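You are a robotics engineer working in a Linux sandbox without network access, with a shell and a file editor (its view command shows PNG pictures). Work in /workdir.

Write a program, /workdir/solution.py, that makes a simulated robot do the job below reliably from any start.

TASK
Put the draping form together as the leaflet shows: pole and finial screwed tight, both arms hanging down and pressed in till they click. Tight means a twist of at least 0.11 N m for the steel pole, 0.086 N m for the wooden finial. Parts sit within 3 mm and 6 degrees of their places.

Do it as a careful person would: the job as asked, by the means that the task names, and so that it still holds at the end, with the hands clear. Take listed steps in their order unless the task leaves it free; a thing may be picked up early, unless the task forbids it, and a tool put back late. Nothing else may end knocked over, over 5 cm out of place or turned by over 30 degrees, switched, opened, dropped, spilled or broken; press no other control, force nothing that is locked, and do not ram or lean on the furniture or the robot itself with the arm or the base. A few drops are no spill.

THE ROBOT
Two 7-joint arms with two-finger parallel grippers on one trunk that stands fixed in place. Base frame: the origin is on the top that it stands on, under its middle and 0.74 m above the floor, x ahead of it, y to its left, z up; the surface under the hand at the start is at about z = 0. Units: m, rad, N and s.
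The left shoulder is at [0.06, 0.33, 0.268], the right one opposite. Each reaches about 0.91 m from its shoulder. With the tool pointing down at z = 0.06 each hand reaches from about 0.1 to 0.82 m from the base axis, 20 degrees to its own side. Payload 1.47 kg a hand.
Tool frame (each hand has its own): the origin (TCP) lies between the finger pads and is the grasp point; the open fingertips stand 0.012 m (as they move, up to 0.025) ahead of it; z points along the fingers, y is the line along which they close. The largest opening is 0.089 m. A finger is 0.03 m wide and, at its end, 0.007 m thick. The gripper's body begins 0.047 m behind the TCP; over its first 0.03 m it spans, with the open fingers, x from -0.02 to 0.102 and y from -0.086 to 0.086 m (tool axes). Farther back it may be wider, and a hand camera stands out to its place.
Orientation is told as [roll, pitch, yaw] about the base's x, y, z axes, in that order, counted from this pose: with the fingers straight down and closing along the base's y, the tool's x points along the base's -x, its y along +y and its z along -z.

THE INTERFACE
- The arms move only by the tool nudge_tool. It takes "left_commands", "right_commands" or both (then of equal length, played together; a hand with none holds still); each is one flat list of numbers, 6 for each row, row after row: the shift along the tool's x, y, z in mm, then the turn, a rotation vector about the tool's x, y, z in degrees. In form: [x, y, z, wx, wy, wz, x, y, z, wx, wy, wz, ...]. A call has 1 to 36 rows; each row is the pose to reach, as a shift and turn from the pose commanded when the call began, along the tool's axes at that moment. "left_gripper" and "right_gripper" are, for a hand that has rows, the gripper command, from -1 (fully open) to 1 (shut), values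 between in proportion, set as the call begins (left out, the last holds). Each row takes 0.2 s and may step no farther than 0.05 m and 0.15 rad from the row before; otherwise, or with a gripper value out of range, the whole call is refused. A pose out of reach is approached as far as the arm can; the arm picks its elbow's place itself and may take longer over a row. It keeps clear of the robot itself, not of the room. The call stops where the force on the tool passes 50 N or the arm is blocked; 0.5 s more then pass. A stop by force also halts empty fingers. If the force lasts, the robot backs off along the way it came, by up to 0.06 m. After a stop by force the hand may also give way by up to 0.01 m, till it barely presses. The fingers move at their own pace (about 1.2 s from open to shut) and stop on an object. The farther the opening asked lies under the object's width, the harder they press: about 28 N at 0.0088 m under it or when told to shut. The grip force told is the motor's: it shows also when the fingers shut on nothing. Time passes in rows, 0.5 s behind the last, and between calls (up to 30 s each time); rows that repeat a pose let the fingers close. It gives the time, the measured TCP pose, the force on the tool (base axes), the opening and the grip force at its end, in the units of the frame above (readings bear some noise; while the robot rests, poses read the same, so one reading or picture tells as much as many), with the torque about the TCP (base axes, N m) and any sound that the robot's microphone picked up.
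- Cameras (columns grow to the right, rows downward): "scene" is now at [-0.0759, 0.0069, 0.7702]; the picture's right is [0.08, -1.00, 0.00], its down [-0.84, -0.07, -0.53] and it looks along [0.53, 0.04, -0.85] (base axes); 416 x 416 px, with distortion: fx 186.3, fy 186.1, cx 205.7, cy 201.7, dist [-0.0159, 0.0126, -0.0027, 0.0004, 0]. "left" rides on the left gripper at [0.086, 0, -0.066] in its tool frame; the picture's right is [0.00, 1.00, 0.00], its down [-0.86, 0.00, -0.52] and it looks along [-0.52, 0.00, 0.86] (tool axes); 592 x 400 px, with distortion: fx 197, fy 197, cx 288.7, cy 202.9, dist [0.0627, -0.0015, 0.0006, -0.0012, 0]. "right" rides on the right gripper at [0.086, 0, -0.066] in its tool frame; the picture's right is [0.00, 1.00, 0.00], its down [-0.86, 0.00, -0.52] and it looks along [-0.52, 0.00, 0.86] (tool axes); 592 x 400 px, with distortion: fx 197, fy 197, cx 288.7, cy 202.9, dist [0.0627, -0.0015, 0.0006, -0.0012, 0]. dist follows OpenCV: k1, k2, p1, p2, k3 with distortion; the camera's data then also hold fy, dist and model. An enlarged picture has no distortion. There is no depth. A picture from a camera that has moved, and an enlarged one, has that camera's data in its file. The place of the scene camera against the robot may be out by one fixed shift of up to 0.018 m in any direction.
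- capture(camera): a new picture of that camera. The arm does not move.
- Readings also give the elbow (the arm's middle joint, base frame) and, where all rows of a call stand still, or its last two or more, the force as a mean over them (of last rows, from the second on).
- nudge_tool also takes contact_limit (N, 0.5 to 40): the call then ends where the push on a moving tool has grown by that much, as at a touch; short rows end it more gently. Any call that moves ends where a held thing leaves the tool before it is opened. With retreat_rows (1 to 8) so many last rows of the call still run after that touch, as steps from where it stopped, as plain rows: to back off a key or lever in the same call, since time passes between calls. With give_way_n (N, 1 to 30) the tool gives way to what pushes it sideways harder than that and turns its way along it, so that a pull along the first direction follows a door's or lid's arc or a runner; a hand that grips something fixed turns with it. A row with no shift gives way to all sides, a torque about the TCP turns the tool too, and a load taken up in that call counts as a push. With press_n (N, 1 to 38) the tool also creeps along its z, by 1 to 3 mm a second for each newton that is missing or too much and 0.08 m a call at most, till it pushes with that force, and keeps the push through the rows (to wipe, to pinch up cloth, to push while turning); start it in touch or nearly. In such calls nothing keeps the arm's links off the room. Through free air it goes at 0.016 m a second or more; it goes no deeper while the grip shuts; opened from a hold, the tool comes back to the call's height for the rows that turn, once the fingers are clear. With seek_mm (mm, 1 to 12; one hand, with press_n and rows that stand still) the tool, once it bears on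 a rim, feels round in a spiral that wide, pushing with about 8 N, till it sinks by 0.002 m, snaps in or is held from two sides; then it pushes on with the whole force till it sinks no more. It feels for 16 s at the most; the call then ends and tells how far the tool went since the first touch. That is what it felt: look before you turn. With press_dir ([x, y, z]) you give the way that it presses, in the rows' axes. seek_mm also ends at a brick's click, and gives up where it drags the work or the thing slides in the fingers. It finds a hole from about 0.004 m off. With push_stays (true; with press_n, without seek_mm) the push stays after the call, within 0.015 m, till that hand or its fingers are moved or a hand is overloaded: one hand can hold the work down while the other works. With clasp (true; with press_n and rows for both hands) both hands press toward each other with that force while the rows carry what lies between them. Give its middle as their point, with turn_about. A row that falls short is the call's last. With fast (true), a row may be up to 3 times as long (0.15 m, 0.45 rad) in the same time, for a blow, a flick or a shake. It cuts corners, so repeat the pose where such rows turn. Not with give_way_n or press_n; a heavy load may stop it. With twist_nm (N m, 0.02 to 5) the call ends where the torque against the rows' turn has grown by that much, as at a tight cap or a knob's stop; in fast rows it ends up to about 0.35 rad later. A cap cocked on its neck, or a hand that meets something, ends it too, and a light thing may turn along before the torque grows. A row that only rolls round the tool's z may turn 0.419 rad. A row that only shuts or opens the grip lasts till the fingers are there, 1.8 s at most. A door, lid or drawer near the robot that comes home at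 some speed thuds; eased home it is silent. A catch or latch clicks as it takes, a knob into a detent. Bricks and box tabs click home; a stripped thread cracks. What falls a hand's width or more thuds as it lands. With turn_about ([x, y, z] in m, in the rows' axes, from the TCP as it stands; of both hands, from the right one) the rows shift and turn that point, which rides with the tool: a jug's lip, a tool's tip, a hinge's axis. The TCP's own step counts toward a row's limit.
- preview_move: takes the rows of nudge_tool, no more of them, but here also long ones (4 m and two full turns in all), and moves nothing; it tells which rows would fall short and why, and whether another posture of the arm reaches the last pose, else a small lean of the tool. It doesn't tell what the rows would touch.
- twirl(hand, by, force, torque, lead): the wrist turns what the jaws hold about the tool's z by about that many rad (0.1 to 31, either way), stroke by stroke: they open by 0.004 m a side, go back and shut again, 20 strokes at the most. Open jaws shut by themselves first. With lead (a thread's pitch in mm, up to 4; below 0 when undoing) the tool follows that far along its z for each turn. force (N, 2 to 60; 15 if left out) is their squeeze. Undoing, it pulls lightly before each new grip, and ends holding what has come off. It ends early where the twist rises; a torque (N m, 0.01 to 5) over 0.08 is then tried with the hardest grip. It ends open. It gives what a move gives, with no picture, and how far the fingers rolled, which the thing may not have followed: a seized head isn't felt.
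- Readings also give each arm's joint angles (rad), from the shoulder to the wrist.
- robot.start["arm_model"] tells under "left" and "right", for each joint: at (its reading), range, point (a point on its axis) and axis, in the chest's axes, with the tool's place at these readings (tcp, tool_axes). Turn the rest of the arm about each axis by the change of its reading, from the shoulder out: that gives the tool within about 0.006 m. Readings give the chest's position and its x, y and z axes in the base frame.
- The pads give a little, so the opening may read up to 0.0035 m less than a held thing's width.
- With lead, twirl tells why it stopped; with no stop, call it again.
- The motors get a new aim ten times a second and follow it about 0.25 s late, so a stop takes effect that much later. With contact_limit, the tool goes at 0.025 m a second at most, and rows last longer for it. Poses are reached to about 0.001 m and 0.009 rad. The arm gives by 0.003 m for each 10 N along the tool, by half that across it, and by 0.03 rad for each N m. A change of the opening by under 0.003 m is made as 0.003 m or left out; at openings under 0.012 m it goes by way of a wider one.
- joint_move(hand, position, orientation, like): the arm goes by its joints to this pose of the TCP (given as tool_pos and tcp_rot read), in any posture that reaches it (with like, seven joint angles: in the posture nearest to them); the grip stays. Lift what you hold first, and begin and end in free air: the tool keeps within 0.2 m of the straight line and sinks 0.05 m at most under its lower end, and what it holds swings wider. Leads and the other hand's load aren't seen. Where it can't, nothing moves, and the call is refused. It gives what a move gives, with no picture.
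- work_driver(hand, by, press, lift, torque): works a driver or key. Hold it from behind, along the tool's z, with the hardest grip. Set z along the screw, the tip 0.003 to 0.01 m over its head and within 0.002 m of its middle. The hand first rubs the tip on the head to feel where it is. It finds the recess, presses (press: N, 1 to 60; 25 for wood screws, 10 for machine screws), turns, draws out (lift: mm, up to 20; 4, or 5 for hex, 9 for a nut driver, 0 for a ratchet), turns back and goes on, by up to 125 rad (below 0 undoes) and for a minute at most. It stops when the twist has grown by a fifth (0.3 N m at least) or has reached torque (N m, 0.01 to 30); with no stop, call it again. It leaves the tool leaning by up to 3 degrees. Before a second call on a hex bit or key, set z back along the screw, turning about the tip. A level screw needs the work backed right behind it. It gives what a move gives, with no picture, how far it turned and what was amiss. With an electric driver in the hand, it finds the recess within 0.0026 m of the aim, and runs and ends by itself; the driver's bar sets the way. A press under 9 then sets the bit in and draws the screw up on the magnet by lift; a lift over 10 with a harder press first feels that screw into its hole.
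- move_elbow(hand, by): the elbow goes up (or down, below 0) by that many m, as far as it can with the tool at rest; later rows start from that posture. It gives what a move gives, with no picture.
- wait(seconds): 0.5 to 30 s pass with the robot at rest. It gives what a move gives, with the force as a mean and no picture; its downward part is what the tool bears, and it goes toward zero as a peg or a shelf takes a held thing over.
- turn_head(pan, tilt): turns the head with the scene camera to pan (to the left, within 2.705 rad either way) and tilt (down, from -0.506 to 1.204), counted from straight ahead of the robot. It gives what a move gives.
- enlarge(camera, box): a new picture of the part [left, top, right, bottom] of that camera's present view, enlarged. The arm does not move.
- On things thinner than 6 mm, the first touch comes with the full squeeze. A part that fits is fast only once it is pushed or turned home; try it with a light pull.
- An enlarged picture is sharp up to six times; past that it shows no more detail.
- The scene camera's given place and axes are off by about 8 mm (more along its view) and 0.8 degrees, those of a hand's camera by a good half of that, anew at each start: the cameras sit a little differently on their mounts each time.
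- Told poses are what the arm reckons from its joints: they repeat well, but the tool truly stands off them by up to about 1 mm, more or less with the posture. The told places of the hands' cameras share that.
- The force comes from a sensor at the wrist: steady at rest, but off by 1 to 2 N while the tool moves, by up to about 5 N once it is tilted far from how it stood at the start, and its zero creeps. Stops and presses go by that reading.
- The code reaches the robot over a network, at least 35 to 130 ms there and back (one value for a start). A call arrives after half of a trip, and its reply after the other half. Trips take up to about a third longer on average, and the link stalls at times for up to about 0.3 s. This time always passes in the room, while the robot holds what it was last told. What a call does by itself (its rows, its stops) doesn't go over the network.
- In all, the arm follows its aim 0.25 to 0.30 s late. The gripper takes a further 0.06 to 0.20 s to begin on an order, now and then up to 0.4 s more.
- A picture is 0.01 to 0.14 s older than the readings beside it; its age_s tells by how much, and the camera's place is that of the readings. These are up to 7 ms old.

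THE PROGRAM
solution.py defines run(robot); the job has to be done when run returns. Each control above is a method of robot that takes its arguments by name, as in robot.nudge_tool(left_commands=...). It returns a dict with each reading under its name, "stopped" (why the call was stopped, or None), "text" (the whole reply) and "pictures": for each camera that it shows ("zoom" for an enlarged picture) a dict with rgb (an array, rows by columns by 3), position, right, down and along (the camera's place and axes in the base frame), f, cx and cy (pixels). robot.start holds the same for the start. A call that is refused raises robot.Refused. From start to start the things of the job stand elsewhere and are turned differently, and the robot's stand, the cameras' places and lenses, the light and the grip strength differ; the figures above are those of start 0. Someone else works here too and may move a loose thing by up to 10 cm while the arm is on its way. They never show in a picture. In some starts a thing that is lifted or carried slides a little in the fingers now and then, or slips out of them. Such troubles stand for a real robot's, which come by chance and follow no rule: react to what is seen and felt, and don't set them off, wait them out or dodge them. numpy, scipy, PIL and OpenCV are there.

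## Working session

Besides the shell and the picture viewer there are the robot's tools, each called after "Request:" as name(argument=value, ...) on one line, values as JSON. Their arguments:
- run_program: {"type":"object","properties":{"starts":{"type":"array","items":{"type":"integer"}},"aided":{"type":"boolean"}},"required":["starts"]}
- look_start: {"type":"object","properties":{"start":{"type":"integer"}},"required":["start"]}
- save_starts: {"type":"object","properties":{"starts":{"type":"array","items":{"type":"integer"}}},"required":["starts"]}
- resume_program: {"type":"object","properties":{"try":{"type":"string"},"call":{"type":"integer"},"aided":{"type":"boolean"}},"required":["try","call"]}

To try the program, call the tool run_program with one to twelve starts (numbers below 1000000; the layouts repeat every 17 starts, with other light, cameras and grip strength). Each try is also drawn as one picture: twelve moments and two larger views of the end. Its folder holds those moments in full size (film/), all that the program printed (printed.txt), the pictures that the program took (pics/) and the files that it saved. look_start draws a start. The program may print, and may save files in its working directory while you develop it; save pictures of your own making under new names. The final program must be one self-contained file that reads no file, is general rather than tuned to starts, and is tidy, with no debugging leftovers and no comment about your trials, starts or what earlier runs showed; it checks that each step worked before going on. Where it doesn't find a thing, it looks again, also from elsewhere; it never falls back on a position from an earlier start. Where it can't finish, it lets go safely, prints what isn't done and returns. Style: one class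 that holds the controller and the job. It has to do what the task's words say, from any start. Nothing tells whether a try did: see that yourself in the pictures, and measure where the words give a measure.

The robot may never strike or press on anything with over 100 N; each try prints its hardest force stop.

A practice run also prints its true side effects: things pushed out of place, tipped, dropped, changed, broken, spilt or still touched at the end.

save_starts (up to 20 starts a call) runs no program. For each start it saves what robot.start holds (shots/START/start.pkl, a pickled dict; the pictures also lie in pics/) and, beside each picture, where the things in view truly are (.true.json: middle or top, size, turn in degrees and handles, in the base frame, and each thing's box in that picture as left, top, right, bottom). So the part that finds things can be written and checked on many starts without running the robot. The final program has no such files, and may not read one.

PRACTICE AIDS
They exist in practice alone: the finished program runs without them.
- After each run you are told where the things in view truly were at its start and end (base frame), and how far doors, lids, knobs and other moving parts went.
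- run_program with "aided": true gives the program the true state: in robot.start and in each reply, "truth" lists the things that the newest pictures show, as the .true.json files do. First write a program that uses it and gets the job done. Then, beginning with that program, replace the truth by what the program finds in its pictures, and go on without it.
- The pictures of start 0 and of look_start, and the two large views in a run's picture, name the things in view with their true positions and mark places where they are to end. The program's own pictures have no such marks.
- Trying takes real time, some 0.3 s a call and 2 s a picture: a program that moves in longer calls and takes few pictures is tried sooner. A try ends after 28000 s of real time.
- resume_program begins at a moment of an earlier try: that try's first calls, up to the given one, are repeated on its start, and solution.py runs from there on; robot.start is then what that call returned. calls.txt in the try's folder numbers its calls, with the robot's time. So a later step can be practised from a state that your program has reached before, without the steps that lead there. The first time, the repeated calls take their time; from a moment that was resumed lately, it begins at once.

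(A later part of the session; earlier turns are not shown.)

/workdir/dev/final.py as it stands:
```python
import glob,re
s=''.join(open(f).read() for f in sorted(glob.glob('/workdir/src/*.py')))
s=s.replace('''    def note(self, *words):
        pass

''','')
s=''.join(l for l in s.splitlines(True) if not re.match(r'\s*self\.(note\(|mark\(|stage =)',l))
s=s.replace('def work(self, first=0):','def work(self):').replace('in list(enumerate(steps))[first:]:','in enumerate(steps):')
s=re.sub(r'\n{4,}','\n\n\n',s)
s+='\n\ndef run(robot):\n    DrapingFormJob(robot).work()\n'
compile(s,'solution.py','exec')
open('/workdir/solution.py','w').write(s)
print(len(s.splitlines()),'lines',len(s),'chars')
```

```bash
cd /workdir; python3 dev/final.py; awk 'length>124{print FILENAME": "FNR": "length}' solution.py; grep -nE "note\(|mark\(|traceback|open\(|pickle|truth" solution.py; python3 -m pyflakes solution.py 2>&1 | head; cp solution.py /tmp/final_062.py; rm -rf /tmp/src_062; cp -r src /tmp/src_062; diff /tmp/final_060.py solution.py | head -150; df -h /workdir | tail -1
```

```text
2722 lines 155366 chars
python3.13: No module named pyflakes
1417c1417,1419
<         """The pose of a thing on the table, near where it is thought to be; None if it is not there."""
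---
>         """The pose of a thing on the table, near where it is thought to be; None if it is not there.
> 
>         Two pictures of something slender agree only if it may float a little, as the cameras' distances are not exact."""
1432c1434
<             guess.spread[2] = 5 * MM if name in ('finial', 'pole') else guess.spread[2]
---
>             guess.spread[2] = max(guess.spread[2], {'finial': 5, 'pole': 5, 'arm': 2}.get(name.split()[0], 0) * MM)
1440c1442,1445
<         return best.pose if best is not None and best.worst > 0.4 else None
---
>         if best is None or best.worst <= 0.4:
>             return None
>         height = place(best.pose, kind.points)[:, 2].min()
>         return shift(-height * Z) @ best.pose if name.startswith('arm') and abs(height) < 0.0035 else best.pose
1615c1620
<         self.look_at_load(hand)
---
>         self.look_at_load(hand, self.misreadings(hand) if name.startswith('arm') else [])
1657,1658c1662,1673
<     def look_at_load(self, hand):
<         """Measures how the load sits in the fingers; it may have slid or swung between them."""
---
>     def misreadings(self, hand):
>         """Guesses for an arm that the jaws have drawn to their middle, whichever way round and up it really lay."""
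>         limb = self.held[hand][1] @ LIMB
>         limb = frame(limb[:3, 3] * (1, 0, 1), limb[:3, 2] * (1, 0, 1), limb[:3, 1])
>         guesses = [self.load_guess(hand, limb @ end @ turn(Z * roll) @ inverse(LIMB))
>                    for end in (np.eye(4), shift(0, 0, -.153) @ turn(X * np.pi)) for roll in AROUND[::2]]
>         for guess in guesses[1:]:
>             guess.credit = 0.75
>         return guesses
> 
>     def look_at_load(self, hand, rivals=()):
>         """Measures how the load sits in the fingers, where it may have slid or swung; gives the picture."""
1662c1677
<         load = self.best_fit([view], self.slips(hand, (0, .004), [0]))
---
>         load = self.best_fit([view], [*self.slips(hand, (0, .004), [0]), *rivals])
1670a1686
>         return view
1830a1847,1860
>     def unload(self, hand):
>         """Lowers a load whose seat in the fingers is in doubt till it touches the table, and lets it go there."""
>         name = self.held[hand][0]
>         tools = [shift(*spot[:2], fingertip_reach(0) + 0.002) @ turn(Z * angle) @ FINGERS_DOWN
>                  for spot in self.free_spots(name, self.tool(hand)[:3, 3]) for angle in AROUND[::2]]
>         tracks, situations = self.descents(hand, tools, 2 * self.kind(name).radius + 0.02, [], load=None)
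>         index = self.approach(hand, tracks, situations)
>         if index is None:
>             raise Setback(f'no place was found for the {name}')
>         self.glide(hand, tools[index], step=0.005, contact_limit=4)
>         self.let_go(hand, 0.075)
>         self.things[name] = self.fallen(name, self.things[name])
>         self.dropped.add(name)
> 
2386c2416
<                 self.look_at_load(giver)
---
>                 view = self.look_at_load(giver)
2388c2418
<                     self.look_at_peg(giver)
---
>                     self.look_at_peg(giver, view)
2392,2393c2422,2425
<     def look_at_peg(self, hand):
<         """Measures how a held arm has rolled in the fingers, with the other hand's camera from beyond its shoulder."""
---
>     def look_at_peg(self, hand, own_view):
>         """Measures how a held arm has rolled in the fingers, with the other hand's camera from beyond its shoulder.
> 
>         The holding hand's own picture has a say in whether it has rolled far."""
2401,2404c2433,2440
<             seen = self.best_roll([view], self.best_fit([view], [
<                 self.guess(name, self.load_pose(hand), (2, 2, .3, 1, 1, 3), pivot=limb)], (30, 20, 14, 8, 4, 2.5)), 6)
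<             roll = bearing((inverse(limb) @ seen.pose @ LIMB)[:3, 0])
<             self.held[hand] = name, hold @ LIMB @ turn(Z * roll) @ inverse(LIMB)
---
>             near = self.best_fit([view], [self.guess(name, self.load_pose(hand), (2, 2, .3, 1, 1, 3), pivot=limb)],
>                                  (30, 20, 14, 8, 4, 2.5))
>             holds, supports = [], []
>             for seen in (near, self.best_roll([view], near, 6)):
>                 holds.append(hold @ LIMB @ turn(Z * bearing((inverse(limb) @ seen.pose @ LIMB)[:3, 0])) @ inverse(LIMB))
>                 own = self.best_fit([own_view], [self.load_guess(hand, holds[-1])])
>                 supports.append(self.support(seen) + self.support(own))
>             self.held[hand] = name, holds[np.argmax(supports)]
2415a2452,2453
>         if name.startswith('arm') and seen.score < 0.42:
>             raise Setback(f'{name} has shifted in the fingers')
2622c2660,2661
<     def empty_hands(self):
---
>     def empty_hands(self, insist=False):
>         """Sets all loads down; insisting, it does so by touch alone where it cannot by sight."""
2624,2625c2663,2670
<             if self.held[hand]:
<                 self.put_down(hand, self.any_rest(self.held[hand][0]))
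---
>             try:
>                 if self.held[hand]:
>                     self.put_down(hand, self.any_rest(self.held[hand][0]))
>             except Setback:
>                 if not (insist and self.held[hand]):
>                     raise
>                 self.back_off(hand)
>                 self.unload(hand)
2640c2685
<                     self.empty_hands()
---
>                     self.empty_hands(insist=attempt >= 4)
2668,2669c2713,2714
<         for action in (lambda: [self.back_off(hand) for hand in HANDS], self.empty_hands, self.empty_hands,
<                        lambda: [self.park(hand) for hand in HANDS]):
---
>         for action in (lambda: [self.back_off(hand) for hand in HANDS], self.empty_hands,
>                        lambda: self.empty_hands(insist=True), lambda: [self.park(hand) for hand in HANDS]):
/dev/vda        252G   12G   70G  14% /
```

Request:
run_program(starts=[123,124,125,126,127])

```text
start 123: the program ran to its end; ended at 1827 s after 1036 calls; force stops 0; side effects: none; picture: runs/062_start123/film.png
truly, at the start (base frame, m): cast iron foot middle [0.308, 0.157, 0.022], turned 129.0 degrees; ring pincushion middle [0.403, 0.336, 0.012], turned -118.0 degrees; skirt cage middle [0.438, 0.492, 0.039], turned -89.0 degrees; linen torso middle [0.399, -0.057, 0.131], turned 104.0 degrees; neck plate middle [0.17, 0.094, 0.005], turned 179.0 degrees; steel pole middle [0.269, 0.4, 0.119], turned -128.0 degrees; padded arm middle [0.149, -0.192, 0.016], turned 90.0 degrees; padded arm middle [0.238, -0.133, 0.016], turned 30.0 degrees; peg block middle [0.251, 0.376, 0.015], turned -128.0 degrees; draping form leaflet middle [0.678, 0.25, 0.133], turned -114.0 degrees
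truly, at the end (base frame, m): cast iron foot middle [0.308, 0.157, 0.022], turned 129.0 degrees; ring pincushion middle [0.309, 0.157, 0.058], turned -147.0 degrees; skirt cage middle [0.308, 0.157, 0.132], turned 42.0 degrees; linen torso middle [0.308, 0.158, 0.302], turned 114.0 degrees; neck plate middle [0.308, 0.158, 0.42], turned 3.0 degrees; steel pole middle [0.308, 0.157, 0.133], turned -136.0 degrees; wooden finial middle [0.308, 0.158, 0.445], turned -17.0 degrees; padded arm middle [0.279, 0.227, 0.28], turned -156.0 degrees; padded arm middle [0.339, 0.089, 0.28], turned 24.0 degrees
the pincushion: the ring is not where it was
the first arm: the arm 1 is out of reach
setting the torso straight: the torso still leans
setting the torso straight: the torso still leans
setting the torso straight: the torso still leans
setting the torso straight: the torso still leans
setting the torso straight: the torso still leans
The draping form is put together.

start 124: the program ran to its end; ended at 1540 s after 865 calls; force stops 0; side effects: none; picture: runs/062_start124/film.png
truly, at the start (base frame, m): cast iron foot middle [0.252, -0.086, 0.022], turned 31.0 degrees; ring pincushion middle [0.254, 0.113, 0.012], turned -44.0 degrees; skirt cage middle [0.233, 0.311, 0.039], turned -73.0 degrees; linen torso middle [0.525, -0.103, 0.131], turned -58.0 degrees; neck plate middle [0.353, -0.172, 0.005], turned 89.0 degrees; steel pole middle [0.147, 0.097, 0.119], turned -86.0 degrees; wooden finial middle [0.365, 0.047, 0.015], turned -120.0 degrees; padded arm middle [0.523, -0.36, 0.016], turned 92.0 degrees; padded arm middle [0.357, -0.332, 0.016], turned 122.0 degrees; draping form leaflet middle [0.514, 0.303, 0.133], turned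 -69.0 degrees; peg block middle [0.149, 0.067, 0.015], turned -86.0 degrees
truly, at the end (base frame, m): cast iron foot middle [0.252, -0.085, 0.022], turned 31.0 degrees; ring pincushion middle [0.252, -0.086, 0.058], turned -107.0 degrees; skirt cage middle [0.252, -0.085, 0.131], turned -177.0 degrees; linen torso middle [0.252, -0.086, 0.302], turned 41.0 degrees; neck plate middle [0.25, -0.085, 0.42], turned -166.0 degrees; wooden finial middle [0.25, -0.085, 0.445], turned 66.0 degrees; padded arm middle [0.194, -0.134, 0.28], turned -49.0 degrees; padded arm middle [0.309, -0.037, 0.281], turned 131.0 degrees
the pincushion: the ring is not where it was
The draping form is put together.

start 125: the program ran to its end; ended at 1153 s after 869 calls; force stops 0; side effects: none; picture: runs/062_start125/film.png
truly, at the start (base frame, m): cast iron foot middle [0.176, 0.084, 0.022], turned -94.0 degrees; ring pincushion middle [0.377, 0.151, 0.012], turned -116.0 degrees; skirt cage middle [0.409, 0.381, 0.039], turned -135.0 degrees; linen torso middle [0.367, -0.108, 0.131], turned -105.0 degrees; neck plate middle [0.144, -0.045, 0.005], turned 148.0 degrees; steel pole middle [0.246, 0.294, 0.119], turned -137.0 degrees; padded arm middle [0.112, -0.236, 0.016], turned 81.0 degrees; padded arm middle [0.185, -0.156, 0.016], turned 94.0 degrees; draping form leaflet middle [0.628, 0.2, 0.133], turned -114.0 degrees; peg block middle [0.224, 0.273, 0.015], turned -137.0 degrees
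truly, at the end (base frame, m): cast iron foot middle [0.188, 0.089, 0.022], turned -93.0 degrees; ring pincushion middle [0.377, 0.151, 0.012], turned -116.0 degrees; skirt cage middle [0.409, 0.381, 0.039], turned -135.0 degrees; linen torso middle [0.367, -0.108, 0.131], turned -105.0 degrees; neck plate middle [0.451, 0.24, 0.005], turned 172.0 degrees; steel pole middle [0.188, 0.089, 0.133], turned 12.0 degrees; wooden finial middle [0.361, 0.062, 0.021], turned 111.0 degrees; padded arm middle [0.446, -0.228, 0.01], turned 56.0 degrees; padded arm middle [0.185, -0.156, 0.016], turned 94.0 degrees
making room: the plate is not where it was
making room: no place was found for the arm 2
screwing the pole on: the form is not where it was
tightening the pole: the pole did not get tight
tightening the pole: the pole did not get tight
tightening the pole: the pole did not get tight
tightening the pole: the pole did not get tight
tightening the pole: the pole did not get tight
tightening the pole: the pole did not get tight
tightening the pole: the pole did not get tight
tightening the pole: the pole did not get tight
tightening the pole: the pole did not get tight
tightening the pole: the pole did not get tight
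tightening the pole: the pole did not get tight
tightening the pole: the pole did not get tight
tightening the pole: the pole did not get tight
tightening the pole: the pole did not get tight
Not done: tightening the pole, the pincushion, the cage, making room, the torso, the neck plate, the finial, the first arm, the second arm, setting the torso straight

start 126: the program ran to its end; ended at 1641 s after 1125 calls; force stops 0; side effects: none; picture: runs/062_start126/film.png
truly, at the start (base frame, m): cast iron foot middle [0.35, 0.102, 0.022], turned -86.0 degrees; ring pincushion middle [0.271, 0.462, 0.012], turned 163.0 degrees; skirt cage middle [0.501, 0.416, 0.039], turned -114.0 degrees; linen torso middle [0.451, -0.097, 0.131], turned 17.0 degrees; neck plate middle [0.191, 0.187, 0.005], turned 3.0 degrees; steel pole middle [0.351, 0.326, 0.119], turned -129.0 degrees; wooden finial middle [0.191, 0.108, 0.015], turned 58.0 degrees; padded arm middle [0.191, -0.167, 0.016], turned 88.0 degrees; padded arm middle [0.196, -0.099, 0.016], turned 87.0 degrees; draping form leaflet middle [0.65, 0.35, 0.133], turned -100.0 degrees; peg block middle [0.332, 0.303, 0.015], turned -129.0 degrees
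truly, at the end (base frame, m): cast iron foot middle [0.347, 0.092, 0.022], turned -102.0 degrees; ring pincushion middle [0.448, 0.262, 0.025], turned -92.0 degrees; skirt cage middle [0.501, 0.416, 0.039], turned -114.0 degrees; linen torso middle [0.451, -0.097, 0.131], turned 17.0 degrees; neck plate middle [0.191, 0.187, 0.005], turned 3.0 degrees; steel pole middle [0.347, 0.092, 0.133], turned 40.0 degrees; wooden finial middle [0.448, -0.306, 0.021], turned 136.0 degrees; padded arm middle [0.191, -0.167, 0.016], turned 88.0 degrees; padded arm middle [0.196, -0.099, 0.016], turned 87.0 degrees
screwing the pole on: the pole slipped out of the fingers
screwing the pole on: there is nothing to turn between the fingers
screwing the pole on: the form is not where it was
the pincushion: the ring slipped out of the fingers
the pincushion: the ring did not go down on to its seat
the pincushion: the ring is not where it was
the pincushion: the ring did not go down on to its seat
the pincushion: the ring cannot be lined up with the form
the pincushion: the ring did not go down on to its seat
the pincushion: the ring was not found
the pincushion: the ring could not be stood up
the pincushion: the ring was not found
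the pincushion: the ring could not be stood up
the pincushion: the ring was not found
the pincushion: the ring is not where it was
the pincushion: the ring is not where it was
the pincushion: the ring was not found
Not done: the pincushion, the cage, making room, the torso, the neck plate, the finial, the first arm, the second arm, setting the torso straight

start 127: the program ran to its end; ended at 1745 s after 1068 calls; force stops 0; side effects: none; picture: runs/062_start127/film.png
truly, at the start (base frame, m): cast iron foot middle [0.219, 0.166, 0.022], turned -160.0 degrees; skirt cage middle [0.499, 0.443, 0.039], turned -111.0 degrees; linen torso middle [0.398, 0.036, 0.131], turned -101.0 degrees; neck plate middle [0.423, 0.169, 0.005], turned 52.0 degrees; steel pole middle [0.365, 0.403, 0.119], turned -109.0 degrees; wooden finial middle [0.149, 0.031, 0.015], turned 56.0 degrees; padded arm middle [0.089, -0.163, 0.016], turned 61.0 degrees; padded arm middle [0.287, -0.17, 0.016], turned 53.0 degrees; peg block middle [0.355, 0.375, 0.015], turned -109.0 degrees; draping form leaflet middle [0.669, 0.275, 0.133], turned -109.0 degrees
truly, at the end (base frame, m): cast iron foot middle [0.219, 0.168, 0.022], turned -161.0 degrees; ring pincushion middle [0.219, 0.167, 0.058], turned 141.0 degrees; skirt cage middle [0.219, 0.167, 0.132], turned -156.0 degrees; linen torso middle [0.219, 0.168, 0.302], turned 115.0 degrees; neck plate middle [0.217, 0.168, 0.42], turned -89.0 degrees; steel pole middle [0.219, 0.168, 0.133], turned -140.0 degrees; wooden finial middle [0.217, 0.169, 0.445], turned -20.0 degrees; padded arm middle [0.183, 0.234, 0.28], turned -155.0 degrees; padded arm middle [0.252, 0.101, 0.281], turned 25.0 degrees
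the pincushion: the ring is not where it was
the torso: the torso slipped out of the fingers
the neck plate: the plate slipped out of the fingers
the neck plate: the plate is not where it was
setting the torso straight: the torso still leans
The draping form is put together.
```

```bash
cd /workdir; ls runs | tail -12; cat runs/062_start125/printed.txt; echo ------; cat runs/062_start126/printed.txt; wc -l src/*.py
```

```text
060_start117
060_start118
060_start119
060_start120
060_start121
060_start122
061_start109
062_start123
062_start124
062_start125
062_start126
062_start127
making room: the plate is not where it was
making room: no place was found for the arm 2
screwing the pole on: the form is not where it was
tightening the pole: the pole did not get tight
tightening the pole: the pole did not get tight
tightening the pole: the pole did not get tight
tightening the pole: the pole did not get tight
tightening the pole: the pole did not get tight
tightening the pole: the pole did not get tight
tightening the pole: the pole did not get tight
tightening the pole: the pole did not get tight
tightening the pole: the pole did not get tight
tightening the pole: the pole did not get tight
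tightening the pole: the pole did not get tight
tightening the pole: the pole did not get tight
tightening the pole: the pole did not get tight
tightening the pole: the pole did not get tight
Not done: tightening the pole, the pincushion, the cage, making room, the torso, the neck plate, the finial, the first arm, the second arm, setting the torso straight
------
screwing the pole on: the pole slipped out of the fingers
screwing the pole on: there is nothing to turn between the fingers
screwing the pole on: the form is not where it was
the pincushion: the ring slipped out of the fingers
the pincushion: the ring did not go down on to its seat
the pincushion: the ring is not where it was
the pincushion: the ring did not go down on to its seat
the pincushion: the ring cannot be lined up with the form
the pincushion: the ring did not go down on to its seat
the pincushion: the ring was not found
the pincushion: the ring could not be stood up
the pincushion: the ring was not found
the pincushion: the ring could not be stood up
the pincushion: the ring was not found
the pincushion: the ring is not where it was
the pincushion: the ring is not where it was
the pincushion: the ring was not found
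Not done: the pincushion, the cage, making room, the torso, the neck plate, the finial, the first arm, the second arm, setting the torso straight
   121 src/00_head.py
    39 src/05_shapes.py
   176 src/07_parts.py
    38 src/10_class.py
   453 src/20_robot.py
   333 src/30_vision.py
   366 src/35_finding.py
   488 src/40_handling.py
   351 src/60_job.py
   299 src/70_arms.py
   112 src/80_run.py
  2776 total
```

View /workdir/runs/062_start125/film.png

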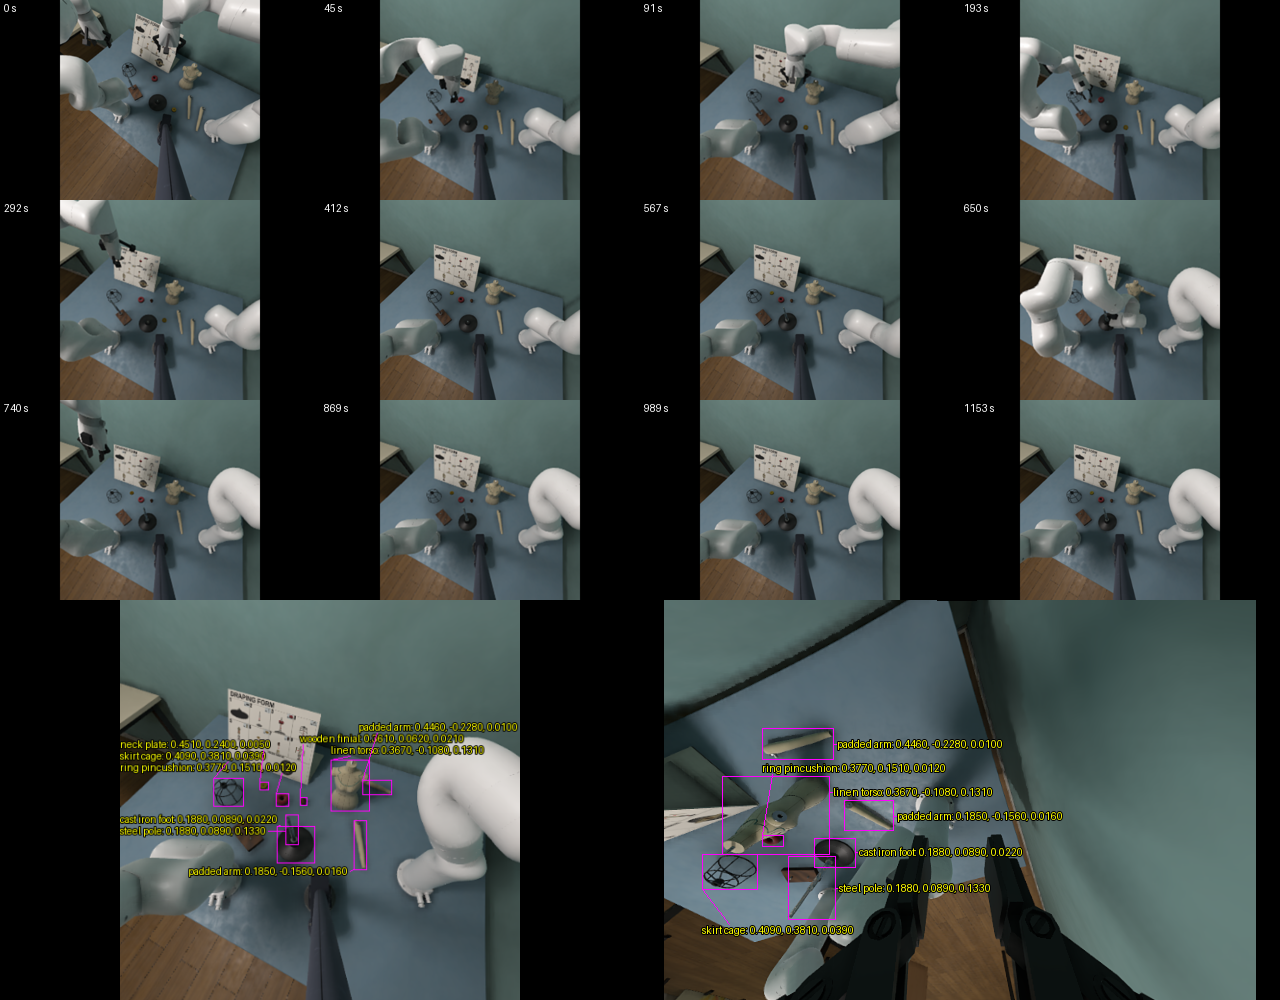

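```bash
cd /workdir; wc -l runs/062_start125/calls.txt; cut -c1-170 runs/062_start125/calls.txt | awk '$0 !~ /enlarge|preview/' | sed -n '150,330p'
```

```text
869 runs/062_start125/calls.txt
211 316.6 s nudge_tool
212 318.9 s nudge_tool
213 320.2 s nudge_tool
214 321.8 s nudge_tool
216 324.6 s joint_move
217 326.3 s joint_move
218 330.1 s joint_move
219 332.2 s joint_move
220 333.2 s nudge_tool
222 338.0 s joint_move
223 339.7 s joint_move
224 340.7 s nudge_tool
226 344.0 s nudge_tool
227 346.1 s joint_move
228 348.7 s joint_move
229 350.5 s joint_move
230 352.9 s joint_move
231 354.4 s joint_move
232 356.6 s joint_move
233 357.7 s nudge_tool
235 359.5 s nudge_tool
237 360.8 s nudge_tool
238 363.1 s nudge_tool
239 364.6 s nudge_tool
240 367.0 s nudge_tool
242 368.7 s nudge_tool
243 371.4 s joint_move
244 372.4 s nudge_tool
246 375.1 s joint_move
247 377.6 s joint_move
248 378.8 s nudge_tool
250 381.6 s nudge_tool
251 382.7 s nudge_tool
252 383.8 s nudge_tool
253 384.8 s nudge_tool
254 386.3 s nudge_tool
255 387.6 s nudge_tool
256 389.2 s nudge_tool
259 391.4 s joint_move
260 393.5 s joint_move
261 395.2 s joint_move
262 397.0 s joint_move
263 399.1 s nudge_tool
265 400.3 s nudge_tool
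266 402.6 s nudge_tool
267 403.9 s nudge_tool
268 405.3 s nudge_tool
270 407.4 s joint_move
271 409.4 s joint_move
272 409.6 s capture
279 412.2 s capture
286 416.7 s joint_move
287 417.7 s nudge_tool
289 421.5 s joint_move
290 422.6 s nudge_tool
292 424.5 s nudge_tool
293 426.7 s joint_move
294 428.8 s joint_move
295 430.3 s joint_move
296 431.7 s joint_move
297 432.8 s nudge_tool
299 434.4 s nudge_tool
301 435.6 s nudge_tool
302 437.6 s nudge_tool
303 439.1 s nudge_tool
304 441.6 s nudge_tool
306 444.3 s joint_move
307 445.3 s nudge_tool
309 446.6 s nudge_tool
310 447.7 s nudge_tool
311 448.7 s nudge_tool
312 449.8 s nudge_tool
315 451.8 s nudge_tool
318 453.4 s nudge_tool
319 454.4 s nudge_tool
320 456.7 s nudge_tool
321 461.3 s nudge_tool
322 478.0 s twirl
323 481.9 s nudge_tool
324 491.1 s twirl
325 494.9 s nudge_tool
326 504.4 s twirl
327 508.3 s nudge_tool
328 518.1 s twirl
329 522.4 s nudge_tool
330 539.7 s twirl
331 543.5 s nudge_tool
332 556.7 s twirl
333 558.2 s nudge_tool
334 560.4 s nudge_tool
335 562.2 s nudge_tool
337 564.9 s joint_move
338 567.2 s joint_move
339 567.4 s capture
346 568.5 s capture
353 571.2 s nudge_tool
354 574.6 s joint_move
355 577.1 s joint_move
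356 578.5 s joint_move
357 579.9 s joint_move
358 581.8 s joint_move
359 583.3 s nudge_tool
361 585.5 s nudge_tool
362 586.6 s nudge_tool
363 587.7 s nudge_tool
364 588.7 s nudge_tool
365 590.2 s nudge_tool
366 591.3 s nudge_tool
367 592.3 s nudge_tool
368 593.4 s nudge_tool
369 594.5 s nudge_tool
370 595.5 s nudge_tool
371 596.6 s nudge_tool
372 597.7 s nudge_tool
373 598.7 s nudge_tool
374 599.8 s nudge_tool
375 600.9 s nudge_tool
376 601.9 s nudge_tool
377 603.0 s nudge_tool
378 604.1 s nudge_tool
379 605.1 s nudge_tool
380 606.2 s nudge_tool
381 607.5 s nudge_tool
382 608.9 s nudge_tool
383 610.2 s joint_move
384 611.4 s joint_move
385 613.3 s joint_move
386 614.8 s joint_move
387 617.0 s joint_move
388 617.2 s capture
395 620.1 s nudge_tool
396 623.1 s joint_move
397 624.6 s joint_move
398 626.9 s joint_move
399 628.3 s nudge_tool
401 630.4 s nudge_tool
402 631.5 s nudge_tool
403 632.9 s nudge_tool
404 634.0 s nudge_tool
405 635.0 s nudge_tool
406 636.1 s nudge_tool
407 637.2 s nudge_tool
408 638.2 s nudge_tool
409 639.3 s nudge_tool
410 640.4 s nudge_tool
411 641.5 s nudge_tool
412 642.5 s nudge_tool
413 643.6 s nudge_tool
414 644.7 s nudge_tool
415 645.7 s nudge_tool
416 646.8 s nudge_tool
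417 647.9 s nudge_tool
418 648.9 s nudge_tool
419 650.2 s nudge_tool
420 651.6 s nudge_tool
421 653.1 s joint_move
422 655.4 s joint_move
423 657.7 s joint_move
424 657.8 s capture
431 660.8 s nudge_tool
432 663.9 s joint_move
433 666.2 s joint_move
434 668.3 s joint_move
435 669.7 s nudge_tool
437 671.8 s nudge_tool
438 672.9 s nudge_tool
439 674.0 s nudge_tool
440 675.6 s nudge_tool
441 676.7 s nudge_tool
442 677.7 s nudge_tool
443 678.8 s nudge_tool
444 679.9 s nudge_tool
445 681.1 s nudge_tool
446 682.2 s nudge_tool
447 683.3 s nudge_tool
448 684.3 s nudge_tool
449 685.4 s nudge_tool
450 686.5 s nudge_tool
451 687.5 s nudge_tool
452 688.6 s nudge_tool
453 689.7 s nudge_tool
```

```bash
cd /workdir; cat src/60_job.py
```

```text
    # ---- The stack ----

    def grips(self, name):
        return self.arm_grips(name) if name.startswith('arm') else GRIPS[name]

    def awkward(self, name):
        """Whether a part could hardly be taken as it lies, once all before it are put together."""
        if name == 'finial' and self.things[name][2, 2] < 0.96:
            return True
        later = {**dict.fromkeys(ORDER[:ORDER.index(name)]), 'outline': self.things['foot']}
        return not any(cost < 5 for cost, _, _ in self.pick_options(name, self.grips(name), things=later)[:1])

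    def make_room(self):
        """While the form is still low, stands the finial up and moves the parts that would later be out of reach."""
        for name in ('finial', 'plate', 'arm 1', 'arm 2'):
            if self.holder(name):
                self.put_down(self.holder(name), self.any_rest(name))
            if self.things[name] is not None and self.awkward(name):
                self.inspect(name)
                if name == 'finial':
                    self.stand_up(name)
                if (name.startswith('arm') or self.things[name][2, 2] > 0.96) and self.awkward(name):
                    self.bring_near(name)

    def bring_near(self, name):
        grips = self.grips(name) + (self.arm_grips(name, (-.045, -.03, -.015, -.135)) if name.startswith('arm') else [])
        if not self.relocate(name, grips, [shift(-self.things[name][:3, 3]) @ self.things[name]]):
            self.draw_out(name)

    def any_rest(self, name):
        """All attitudes in which a load may be set down."""
        rests = list(self.kind(name).rests)
        if name.startswith('arm'):
            return [turn(X * angle) @ rests[0] for angle in AROUND[::2]]
        return rests + [inverse(rest) for rest in rests[1:]] if name in TIPPING and name != 'torso' else rests[:1]

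    def on_seat(self, name):
        """Whether a part of the stack sits in its place, or on its thread, although it is not counted so yet."""
        error = inverse(self.seat(name)) @ self.things[name]
        return (np.linalg.norm(error[:2, 3]) < 0.006 and error[2, 2] > 0.98
                and -0.004 < error[2, 3] < (SEATS[name][2] if name in THREADS else 0.004))

    def fetch(self, name):
        """Takes a part of the stack, unless a hand has it already, and carries it over its seat; gives the hand.

        A part that is found on its thread is only taken hold of. For another one found in its place there is no hand."""
        hand = self.holder(name)
        if hand is not None and self.load_pose(hand)[2, 2] < 0.9:
            self.put_down(hand, self.any_rest(name))
            hand = None
        if hand is None:
            self.inspect(name)
            if self.on_seat(name) and name not in THREADS:
                return None
            if not self.stand_up(name):
                raise Setback(f'the {name} could not be stood up')
            choice = self.choose_grip(name, GRIPS[name], lambda hand, hold, **changes: self.seat_plan(
                hand, name, hold, AROUND[::2], **changes))
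            if choice is None:
                self.bring_near(name)
                raise Setback(f'the {name} was out of reach')
            hand, grip = choice
            if self.on_seat(name):
                self.straddle(hand, name, grip)
                self.clasp(hand, name, self.things[name], grip.width)
                self.things[name] = None
                return hand
            self.take(hand, name, grip)
            self.mark(name + '_taken')
        if self.approach(hand, *self.seat_plan(hand, name, self.held[hand][1])) is None:
            raise Setback(f'the {name} cannot be brought to its seat')
        self.rest(hand)
        self.look_at_load(hand)
        return hand

    def thread_on(self, hand, play):
        """Lines the load up with its seat and lowers it; it has to come within this play of the seat."""
        name = self.held[hand][0]
        entry = SEATS[name][2]
        for height in (self.gap(hand), entry + 0.008):
            self.hover(hand, height)
            tip = place(self.seat(name), entry * Z + self.mouth(hand))
            base = place(self.things['torso'], PARTS['torso'].points) if 'torso' in self.form else self.form_points()
            self.line_up(hand, [self.zoom(hand, base), self.zoom(hand, [tip, self.load_pose(hand)[:3, 3]], 0.03)])
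        self.hover(hand, entry + 0.004)
        if name == 'ring':
            self.feel_down(hand, POLE_SHOULDER + 0.008, 0.002)
            self.line_up(hand, [self.zoom(hand, self.form_points())])
            self.hover(hand, POLE_SHOULDER + 0.004)
        self.feel_down(hand, -0.002, play + 0.002)

    def settle(self, name):
        """Counts a part as being on its seat."""
        self.things[name] = frame(self.seat(name)[:3, 3], self.seat(name)[:3, 2], self.things[name][:3, 1])
        self.form.append(name)

    def stack(self, name):
        hand = self.fetch(name)
        if hand is not None:
            self.thread_on(hand, 0.006)
            self.let_go(hand, SEATS[name][2] + 0.03 if name in ('ring', 'cage') else 0.07)
        self.settle(name)

    def true_up(self, hand):
        """Catches the thread of a load that sits askew in the fingers, and takes it anew along its axis."""
        name, hold = self.held[hand]
        if angle_between(hold[:3, 2], -Z) < 2 * DEG and abs(hold[0, 3]) < 0.002:
            return
        axis = shift(self.load_pose(hand)[:3, 3])
        for _ in range(4):
            self.glide(hand, axis @ turn(-Z * 0.2) @ inverse(axis) @ self.aims[hand])
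        pose = frame(self.load_pose(hand)[:3, 3], Z, self.tool(hand)[:3, 1])
        grasp = pose @ GRIPS[name][0].tools[0]
        self.set_opening(hand, GRIPS[name][0].width + PLAY)
        self.glide(hand, grasp, step=0.005, rest=1)
        self.steer(hand, (0, 0, 0), grasp[:3, 3])
        self.held[hand] = name, inverse(self.tool(hand)) @ pose
        self.note('trued up', angle_between(hold[:3, 2], -Z) / DEG, hold[:3, 3] / MM)

    def stroke(self, hand, pitch):
        """Turns what is between the fingers a quarter turn along its thread, backward if the pitch is below zero.

        Longer strokes would swing the elbow about. Gives the way along the thread, and whether the twist rose."""
        arm, sense = self.arms[hand], np.sign(pitch)
        wound = sense * self.joints(hand)[6] * np.sign(arm.axes[6] @ arm.tool[:3, 2])
        if wound > 0.8:
            self.glide(hand, self.aims[hand] @ turn(-Z * sense * (wound - 0.4)))
        begun = self.aims[hand]
        reply = self.call('twirl', hand=hand, by=1.6 * sense, force=60, torque=0.07 if pitch > 0 else 0.4, lead=pitch)
        self.aims[hand] = self.tool(hand)
        self.note('twirl', reply['stopped'], reply['fingers rolled'], self.tool(hand)[:3, 3], self.joints(hand), self.opening(hand), self.force(hand))
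        if self.opening(hand) < 0.005:
            raise Setback('there is nothing to turn between the fingers')
        advance = abs(reply['fingers rolled']) * pitch * MM / (2 * np.pi)
        self.glide(hand, shift(-advance * Z) @ begun)
        return advance, bool(reply['stopped'])

    def screw_down(self, hand, pitch):
        """Lets the load stand on its thread and turns it down till it is snug; where it jams early, it is turned back."""
        self.true_up(hand)
        name = self.held[hand][0]
        least = min(0.8 * THREADS[name], self.gap(hand) - 0.0025)
        self.things[name], self.held[hand] = self.load_pose(hand), None
        self.dropped.add(name)
        way = jams = 0
        while way < THREADS[name] + 3 * pitch * MM and jams < 6:
            advance, snug = self.stroke(hand, pitch)
            way, jams = way + advance, jams + snug
            if snug and way >= least:
                return self.settle(name)
            if snug and jams % 2 == 0:
                way += sum(self.stroke(hand, -pitch)[0] for _ in range(3))
        raise Setback(f'the {name} did not take its thread')

    def screw_pole(self):
        if 'pole' not in self.form:
            hand = self.fetch('pole')
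            if self.gap(hand) > SEATS['pole'][2]:
                self.thread_on(hand, 0.007)
            self.screw_down(hand, 1.25)
            self.set_opening(hand, 0.032)
            self.slide(hand, 0.07 * Z, rest=1)
            self.look_at_form(hand)

    def tighten_pole(self):
        """Takes the pole by its collar and swings the hand round it till the twist is well over what is asked."""
        axis = shift(self.things['pole'][:3, 3])
        swings = [axis @ turn(-Z * angle) @ inverse(axis) for angle in (0, 0.3, 0.6)]
        grasps = np.concatenate([self.things['pole'] @ grip.tools for grip in GRIPS['collar']])
        away = [unit(grasp[:3, 2] * (-1, -1, 0)) * 0.05 + 0.04 * Z for grasp in grasps]
        tracks = [[shift(back) @ grasp, shift(back / 3) @ grasp] + [swing @ grasp for swing in swings]
                  + [swings[-1] @ shift(back) @ grasp] for grasp, back in zip(grasps, away)]

        def situations(hand, **changes):
            return [self.situation(hand, .047, **changes)] + [self.situation(hand, .047, touching=self.form, **changes)] * 5

        hand = min(HANDS, key=lambda hand: self.rate(hand, tracks, situations(hand, other=None))[1].min())
        self.set_opening(hand, 0.047)
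        index = self.approach(hand, tracks, situations(hand))
        if index is None:
            raise Setback('the collar of the pole is out of reach')
        self.glide(hand, tracks[index][1], rest=1)
        before = self.things['foot']
        self.look_at_form(hand)
        axis = shift(self.things['pole'][:3, 3])
        grasp = self.things['foot'] @ inverse(before) @ grasps[index]
        self.glide(hand, grasp, step=0.005, rest=1, contact_limit=6)
        self.steer(hand, (0, 0, 0), grasp[:3, 3])
        twists, unloaded = [0.0, 0.0], self.twist_about(hand, axis[:3, 3])
        self.set_opening(hand, 0)
        while len(twists) < 17 and min(twists[-2:]) < 0.15:
            self.glide(hand, axis @ turn(-Z * 0.04) @ inverse(axis) @ self.aims[hand], rest=1)
            twists.append(self.twist_about(hand, axis[:3, 3]) - unloaded)
        self.note('collar', index, np.array(twists), self.force(hand))
        self.set_opening(hand, 0.047)
        self.slide(hand, unit(self.tool(hand)[:3, 2] * (-1, -1, 0)) * 0.05 + 0.04 * Z)
        if sorted(twists)[-2] < 0.135:
            raise Setback('the pole did not get tight')

    def twist_about(self, hand, point):
        """The torque on the tool about an upright axis through a point."""
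        return (self.now[hand + '_torque'] + np.cross(self.tool(hand)[:3, 3] - point, self.force(hand)))[2]

    def hold_plan(self, hand, grips, **changes):
        """Tracks that bring the fingers straight on to the torso, and their situations."""
        torso = changes.get('things', self.things)['torso']
        tools = np.concatenate([torso @ grip.tools for grip in grips])
        opening = (grips[0].width + PLAY) * (grips[0].width > 0)
        close = self.situation(hand, opening, None, self.form, **changes)
        return (np.array([[tool @ shift(0, 0, -back) for back in (0.075, 0.035, 0)] for tool in tools]),
                [self.situation(hand, opening, None, **changes), close, close])

    @staticmethod
    def penalties(grips):
        return np.concatenate([np.full(len(grip.tools), grip.penalty) for grip in grips])

    def spun(self, angle):
        """Where the torso and all that it carries would be after a spin about the pole."""
        change = self.things['torso'] @ turn(Z * angle) @ inverse(self.things['torso'])
        return {name: change @ self.things[name] for name in self.form[self.form.index('torso'):]}

    def pole_tip(self):
        """The point of the torso that rests on the tip of the pole, about which it rocks and spins."""
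        return place(self.things['torso'], SEATS['torso'][2] * Z)

    def upper_guess(self, spread, angle=0.0, offset=np.zeros(3)):
        """The torso and all that it carries, as one thing to be fitted."""
        upper = self.joint_guess(self.spun(angle), spread)
        upper.pose, upper.pivot = shift(offset) @ upper.pose, shift(self.pole_tip() + offset)
        return upper

    def move_upper(self, torso):
        change = torso @ inverse(self.things['torso'])
        self.things.update({name: change @ pose for name, pose in self.spun(0).items()})

    def look_at_torso(self, hand):
        """Finds how the torso stands and how far it has spun on the pole."""
        view = self.zoom(hand, place(self.things['torso'], PARTS['torso'].points), 0.015)
        spread, reaches = (1.5, 1.5, .5, 1.2, 1.2, 6), (30, 20, 14, 8, 4, 2.5)
        upper = self.best_fit([view], [self.upper_guess(spread, angle * DEG)
                                       for angle in sorted(range(-84, 90, 12), key=abs)], reaches)
        if upper.score < 0.55:
            angles = 0, bearing((inverse(self.things['torso']) @ upper.pose)[:3, 0])
            upper = self.best_fit([view], [upper] + [self.upper_guess(spread, angle, 0.008 * heading(side))
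                                                     for angle in angles for side in AROUND[::3]], reaches)
        self.note('upper', upper.score, upper.count, (upper.pose - self.things['torso'])[:3, 3] / MM, rotation_vector(upper.pose @ inverse(self.things['torso'])) / DEG)
        if upper.score < 0.35:
            raise Setback('the torso is not where it was')
        self.move_upper(upper.pose)

    def hold_torso(self, hand):
        """Takes the torso by the neck, with the jaws closing along the line of the shoulders."""
        grips = GRIPS['neck']
        self.set_opening(hand, grips[0].width + PLAY)
        tracks, situations = self.hold_plan(hand, grips)
        index = self.go_to_best(hand, tracks, situations, self.penalties(grips))
        if index is None:
            raise Setback('the torso cannot be held')
        grasp = inverse(self.things['torso']) @ tracks[index][-1]
        self.glide(hand, tracks[index][0], rest=1)
        self.look_at_torso(hand)
        goal = self.things['torso'] @ grasp
        if angle_between(goal[:3, 1], tracks[index][-1][:3, 1]) > 15 * DEG:
            raise Setback('the torso has spun')
        self.glide(hand, goal @ shift(0, 0, -0.04))
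        self.glide(hand, goal, step=0.005, rest=1, contact_limit=4)
        self.steer(hand, (0, 0, 0), goal[:3, 3])
        self.set_opening(hand, 0)
        self.note('holding', index, self.opening(hand), self.force(hand))

    def bar_shoulder(self, hand, drop):
        """Puts the shut fingers in the way of the torso's shoulder, so that it cannot spin on the pole
        when the other hand, having come down by the drop, turns the finial."""
        self.set_opening(hand, 0)
        tracks, situations = self.hold_plan(hand, GRIPS['stop'], other=self.swept_balls(OTHER[hand], drop))
        index = self.go_to_best(hand, tracks, situations)
        if index is None:
            raise Setback('the torso cannot be kept from spinning')
        self.glide(hand, tracks[index][1])
        self.glide(hand, tracks[index][2], step=0.005, contact_limit=3)
        self.note('bar', index)

    def release_torso(self, hand):
        self.set_opening(hand, self.opening(hand) + PLAY)
        self.glide(hand, self.aims[hand] @ shift(0, 0, -0.075))

    def swept_balls(self, hand, drop):
        """The balls of an arm whose hand spins about its axis, this far below where it is."""
        balls = self.hand_balls(0.036)[0]
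        balls = np.vstack([np.c_[place(shift(0, 0, drop) @ turn(Z * angle), balls[:, :3]), balls[:, 3]]
                           for angle in AROUND[::2]])
        return self.standing_balls(hand, balls=balls)

    def reach_finial(self, angle):
        """Puts the open fingers of a hand round the finial on the torso, with room to turn by an angle; gives the hand."""
        tools = self.things['finial'] @ GRIPS['finial'][0].tools
        tracks = np.array([[shift(0, 0, .05) @ tool] + [tool @ turn(-Z * angle * share) for share in np.linspace(0, 1, 6)]
                           + [shift(0, 0, .05) @ tool @ turn(-Z * angle)] for tool in tools])

        def situations(hand, **changes):
            close = self.situation(hand, .049, None, self.form, **changes)
            return [self.situation(hand, .049, None, **changes)] + [close] * 7

        hand = min((hand for hand in HANDS if self.held[hand] is None),
                   key=lambda hand: self.rate(hand, tracks, situations(hand, other=None))[1].min())
        self.set_opening(hand, .049)
        index = self.approach(hand, tracks, situations(hand))
        if index is None:
            raise Setback('the finial is out of reach')
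        before = self.things['finial']
        self.glide(hand, tracks[index][0], rest=1)
        self.look_at_torso(hand)
        grasp = shift((self.things['finial'] - before)[:3, 3]) @ tracks[index][1]
        self.glide(hand, grasp, step=0.005, rest=1, contact_limit=4)
        self.steer(hand, (0, 0, 0), grasp[:3, 3])
        return hand

    def leave_finial(self, hand):
        self.set_opening(hand, 0.049)
        self.slide(hand, 0.05 * Z, rest=1)
        self.look_at_torso(hand)

    def screw_finial(self):
        if 'finial' in self.form:
            hand = self.reach_finial(-1.6)
            self.bar_shoulder(OTHER[hand], 0)
            any(self.stroke(hand, 1.0)[1] for _ in range(8))
        else:
            hand = self.fetch('finial')
            self.bar_shoulder(OTHER[hand], self.gap(hand))
            if self.gap(hand) > SEATS['finial'][2]:
                self.look_at_load(hand)
                self.thread_on(hand, 0.007)
            self.mark('finial_on')
            self.screw_down(hand, 1.0)
        twist = self.tighten_finial(hand)
        self.leave_finial(hand)
        self.back_off(OTHER[hand])
        if twist < 0.115:
            raise Setback('the finial did not get tight')

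    def tighten_finial(self, hand):
        """Turns the snug finial on in small steps till the twist is well over what is asked; gives the twist."""
        twists, unloaded = [0.0, 0.0], self.rest(hand)[hand + '_torque'][2]
        self.set_opening(hand, 0)
        while len(twists) < 24 and min(twists[-2:]) < 0.135:
            self.glide(hand, self.aims[hand] @ turn(Z * 0.04), rest=1)
            twists.append(self.now[hand + '_torque'][2] - unloaded)
        self.note('finial twists', np.array(twists))
        return sorted(twists)[-2]
```

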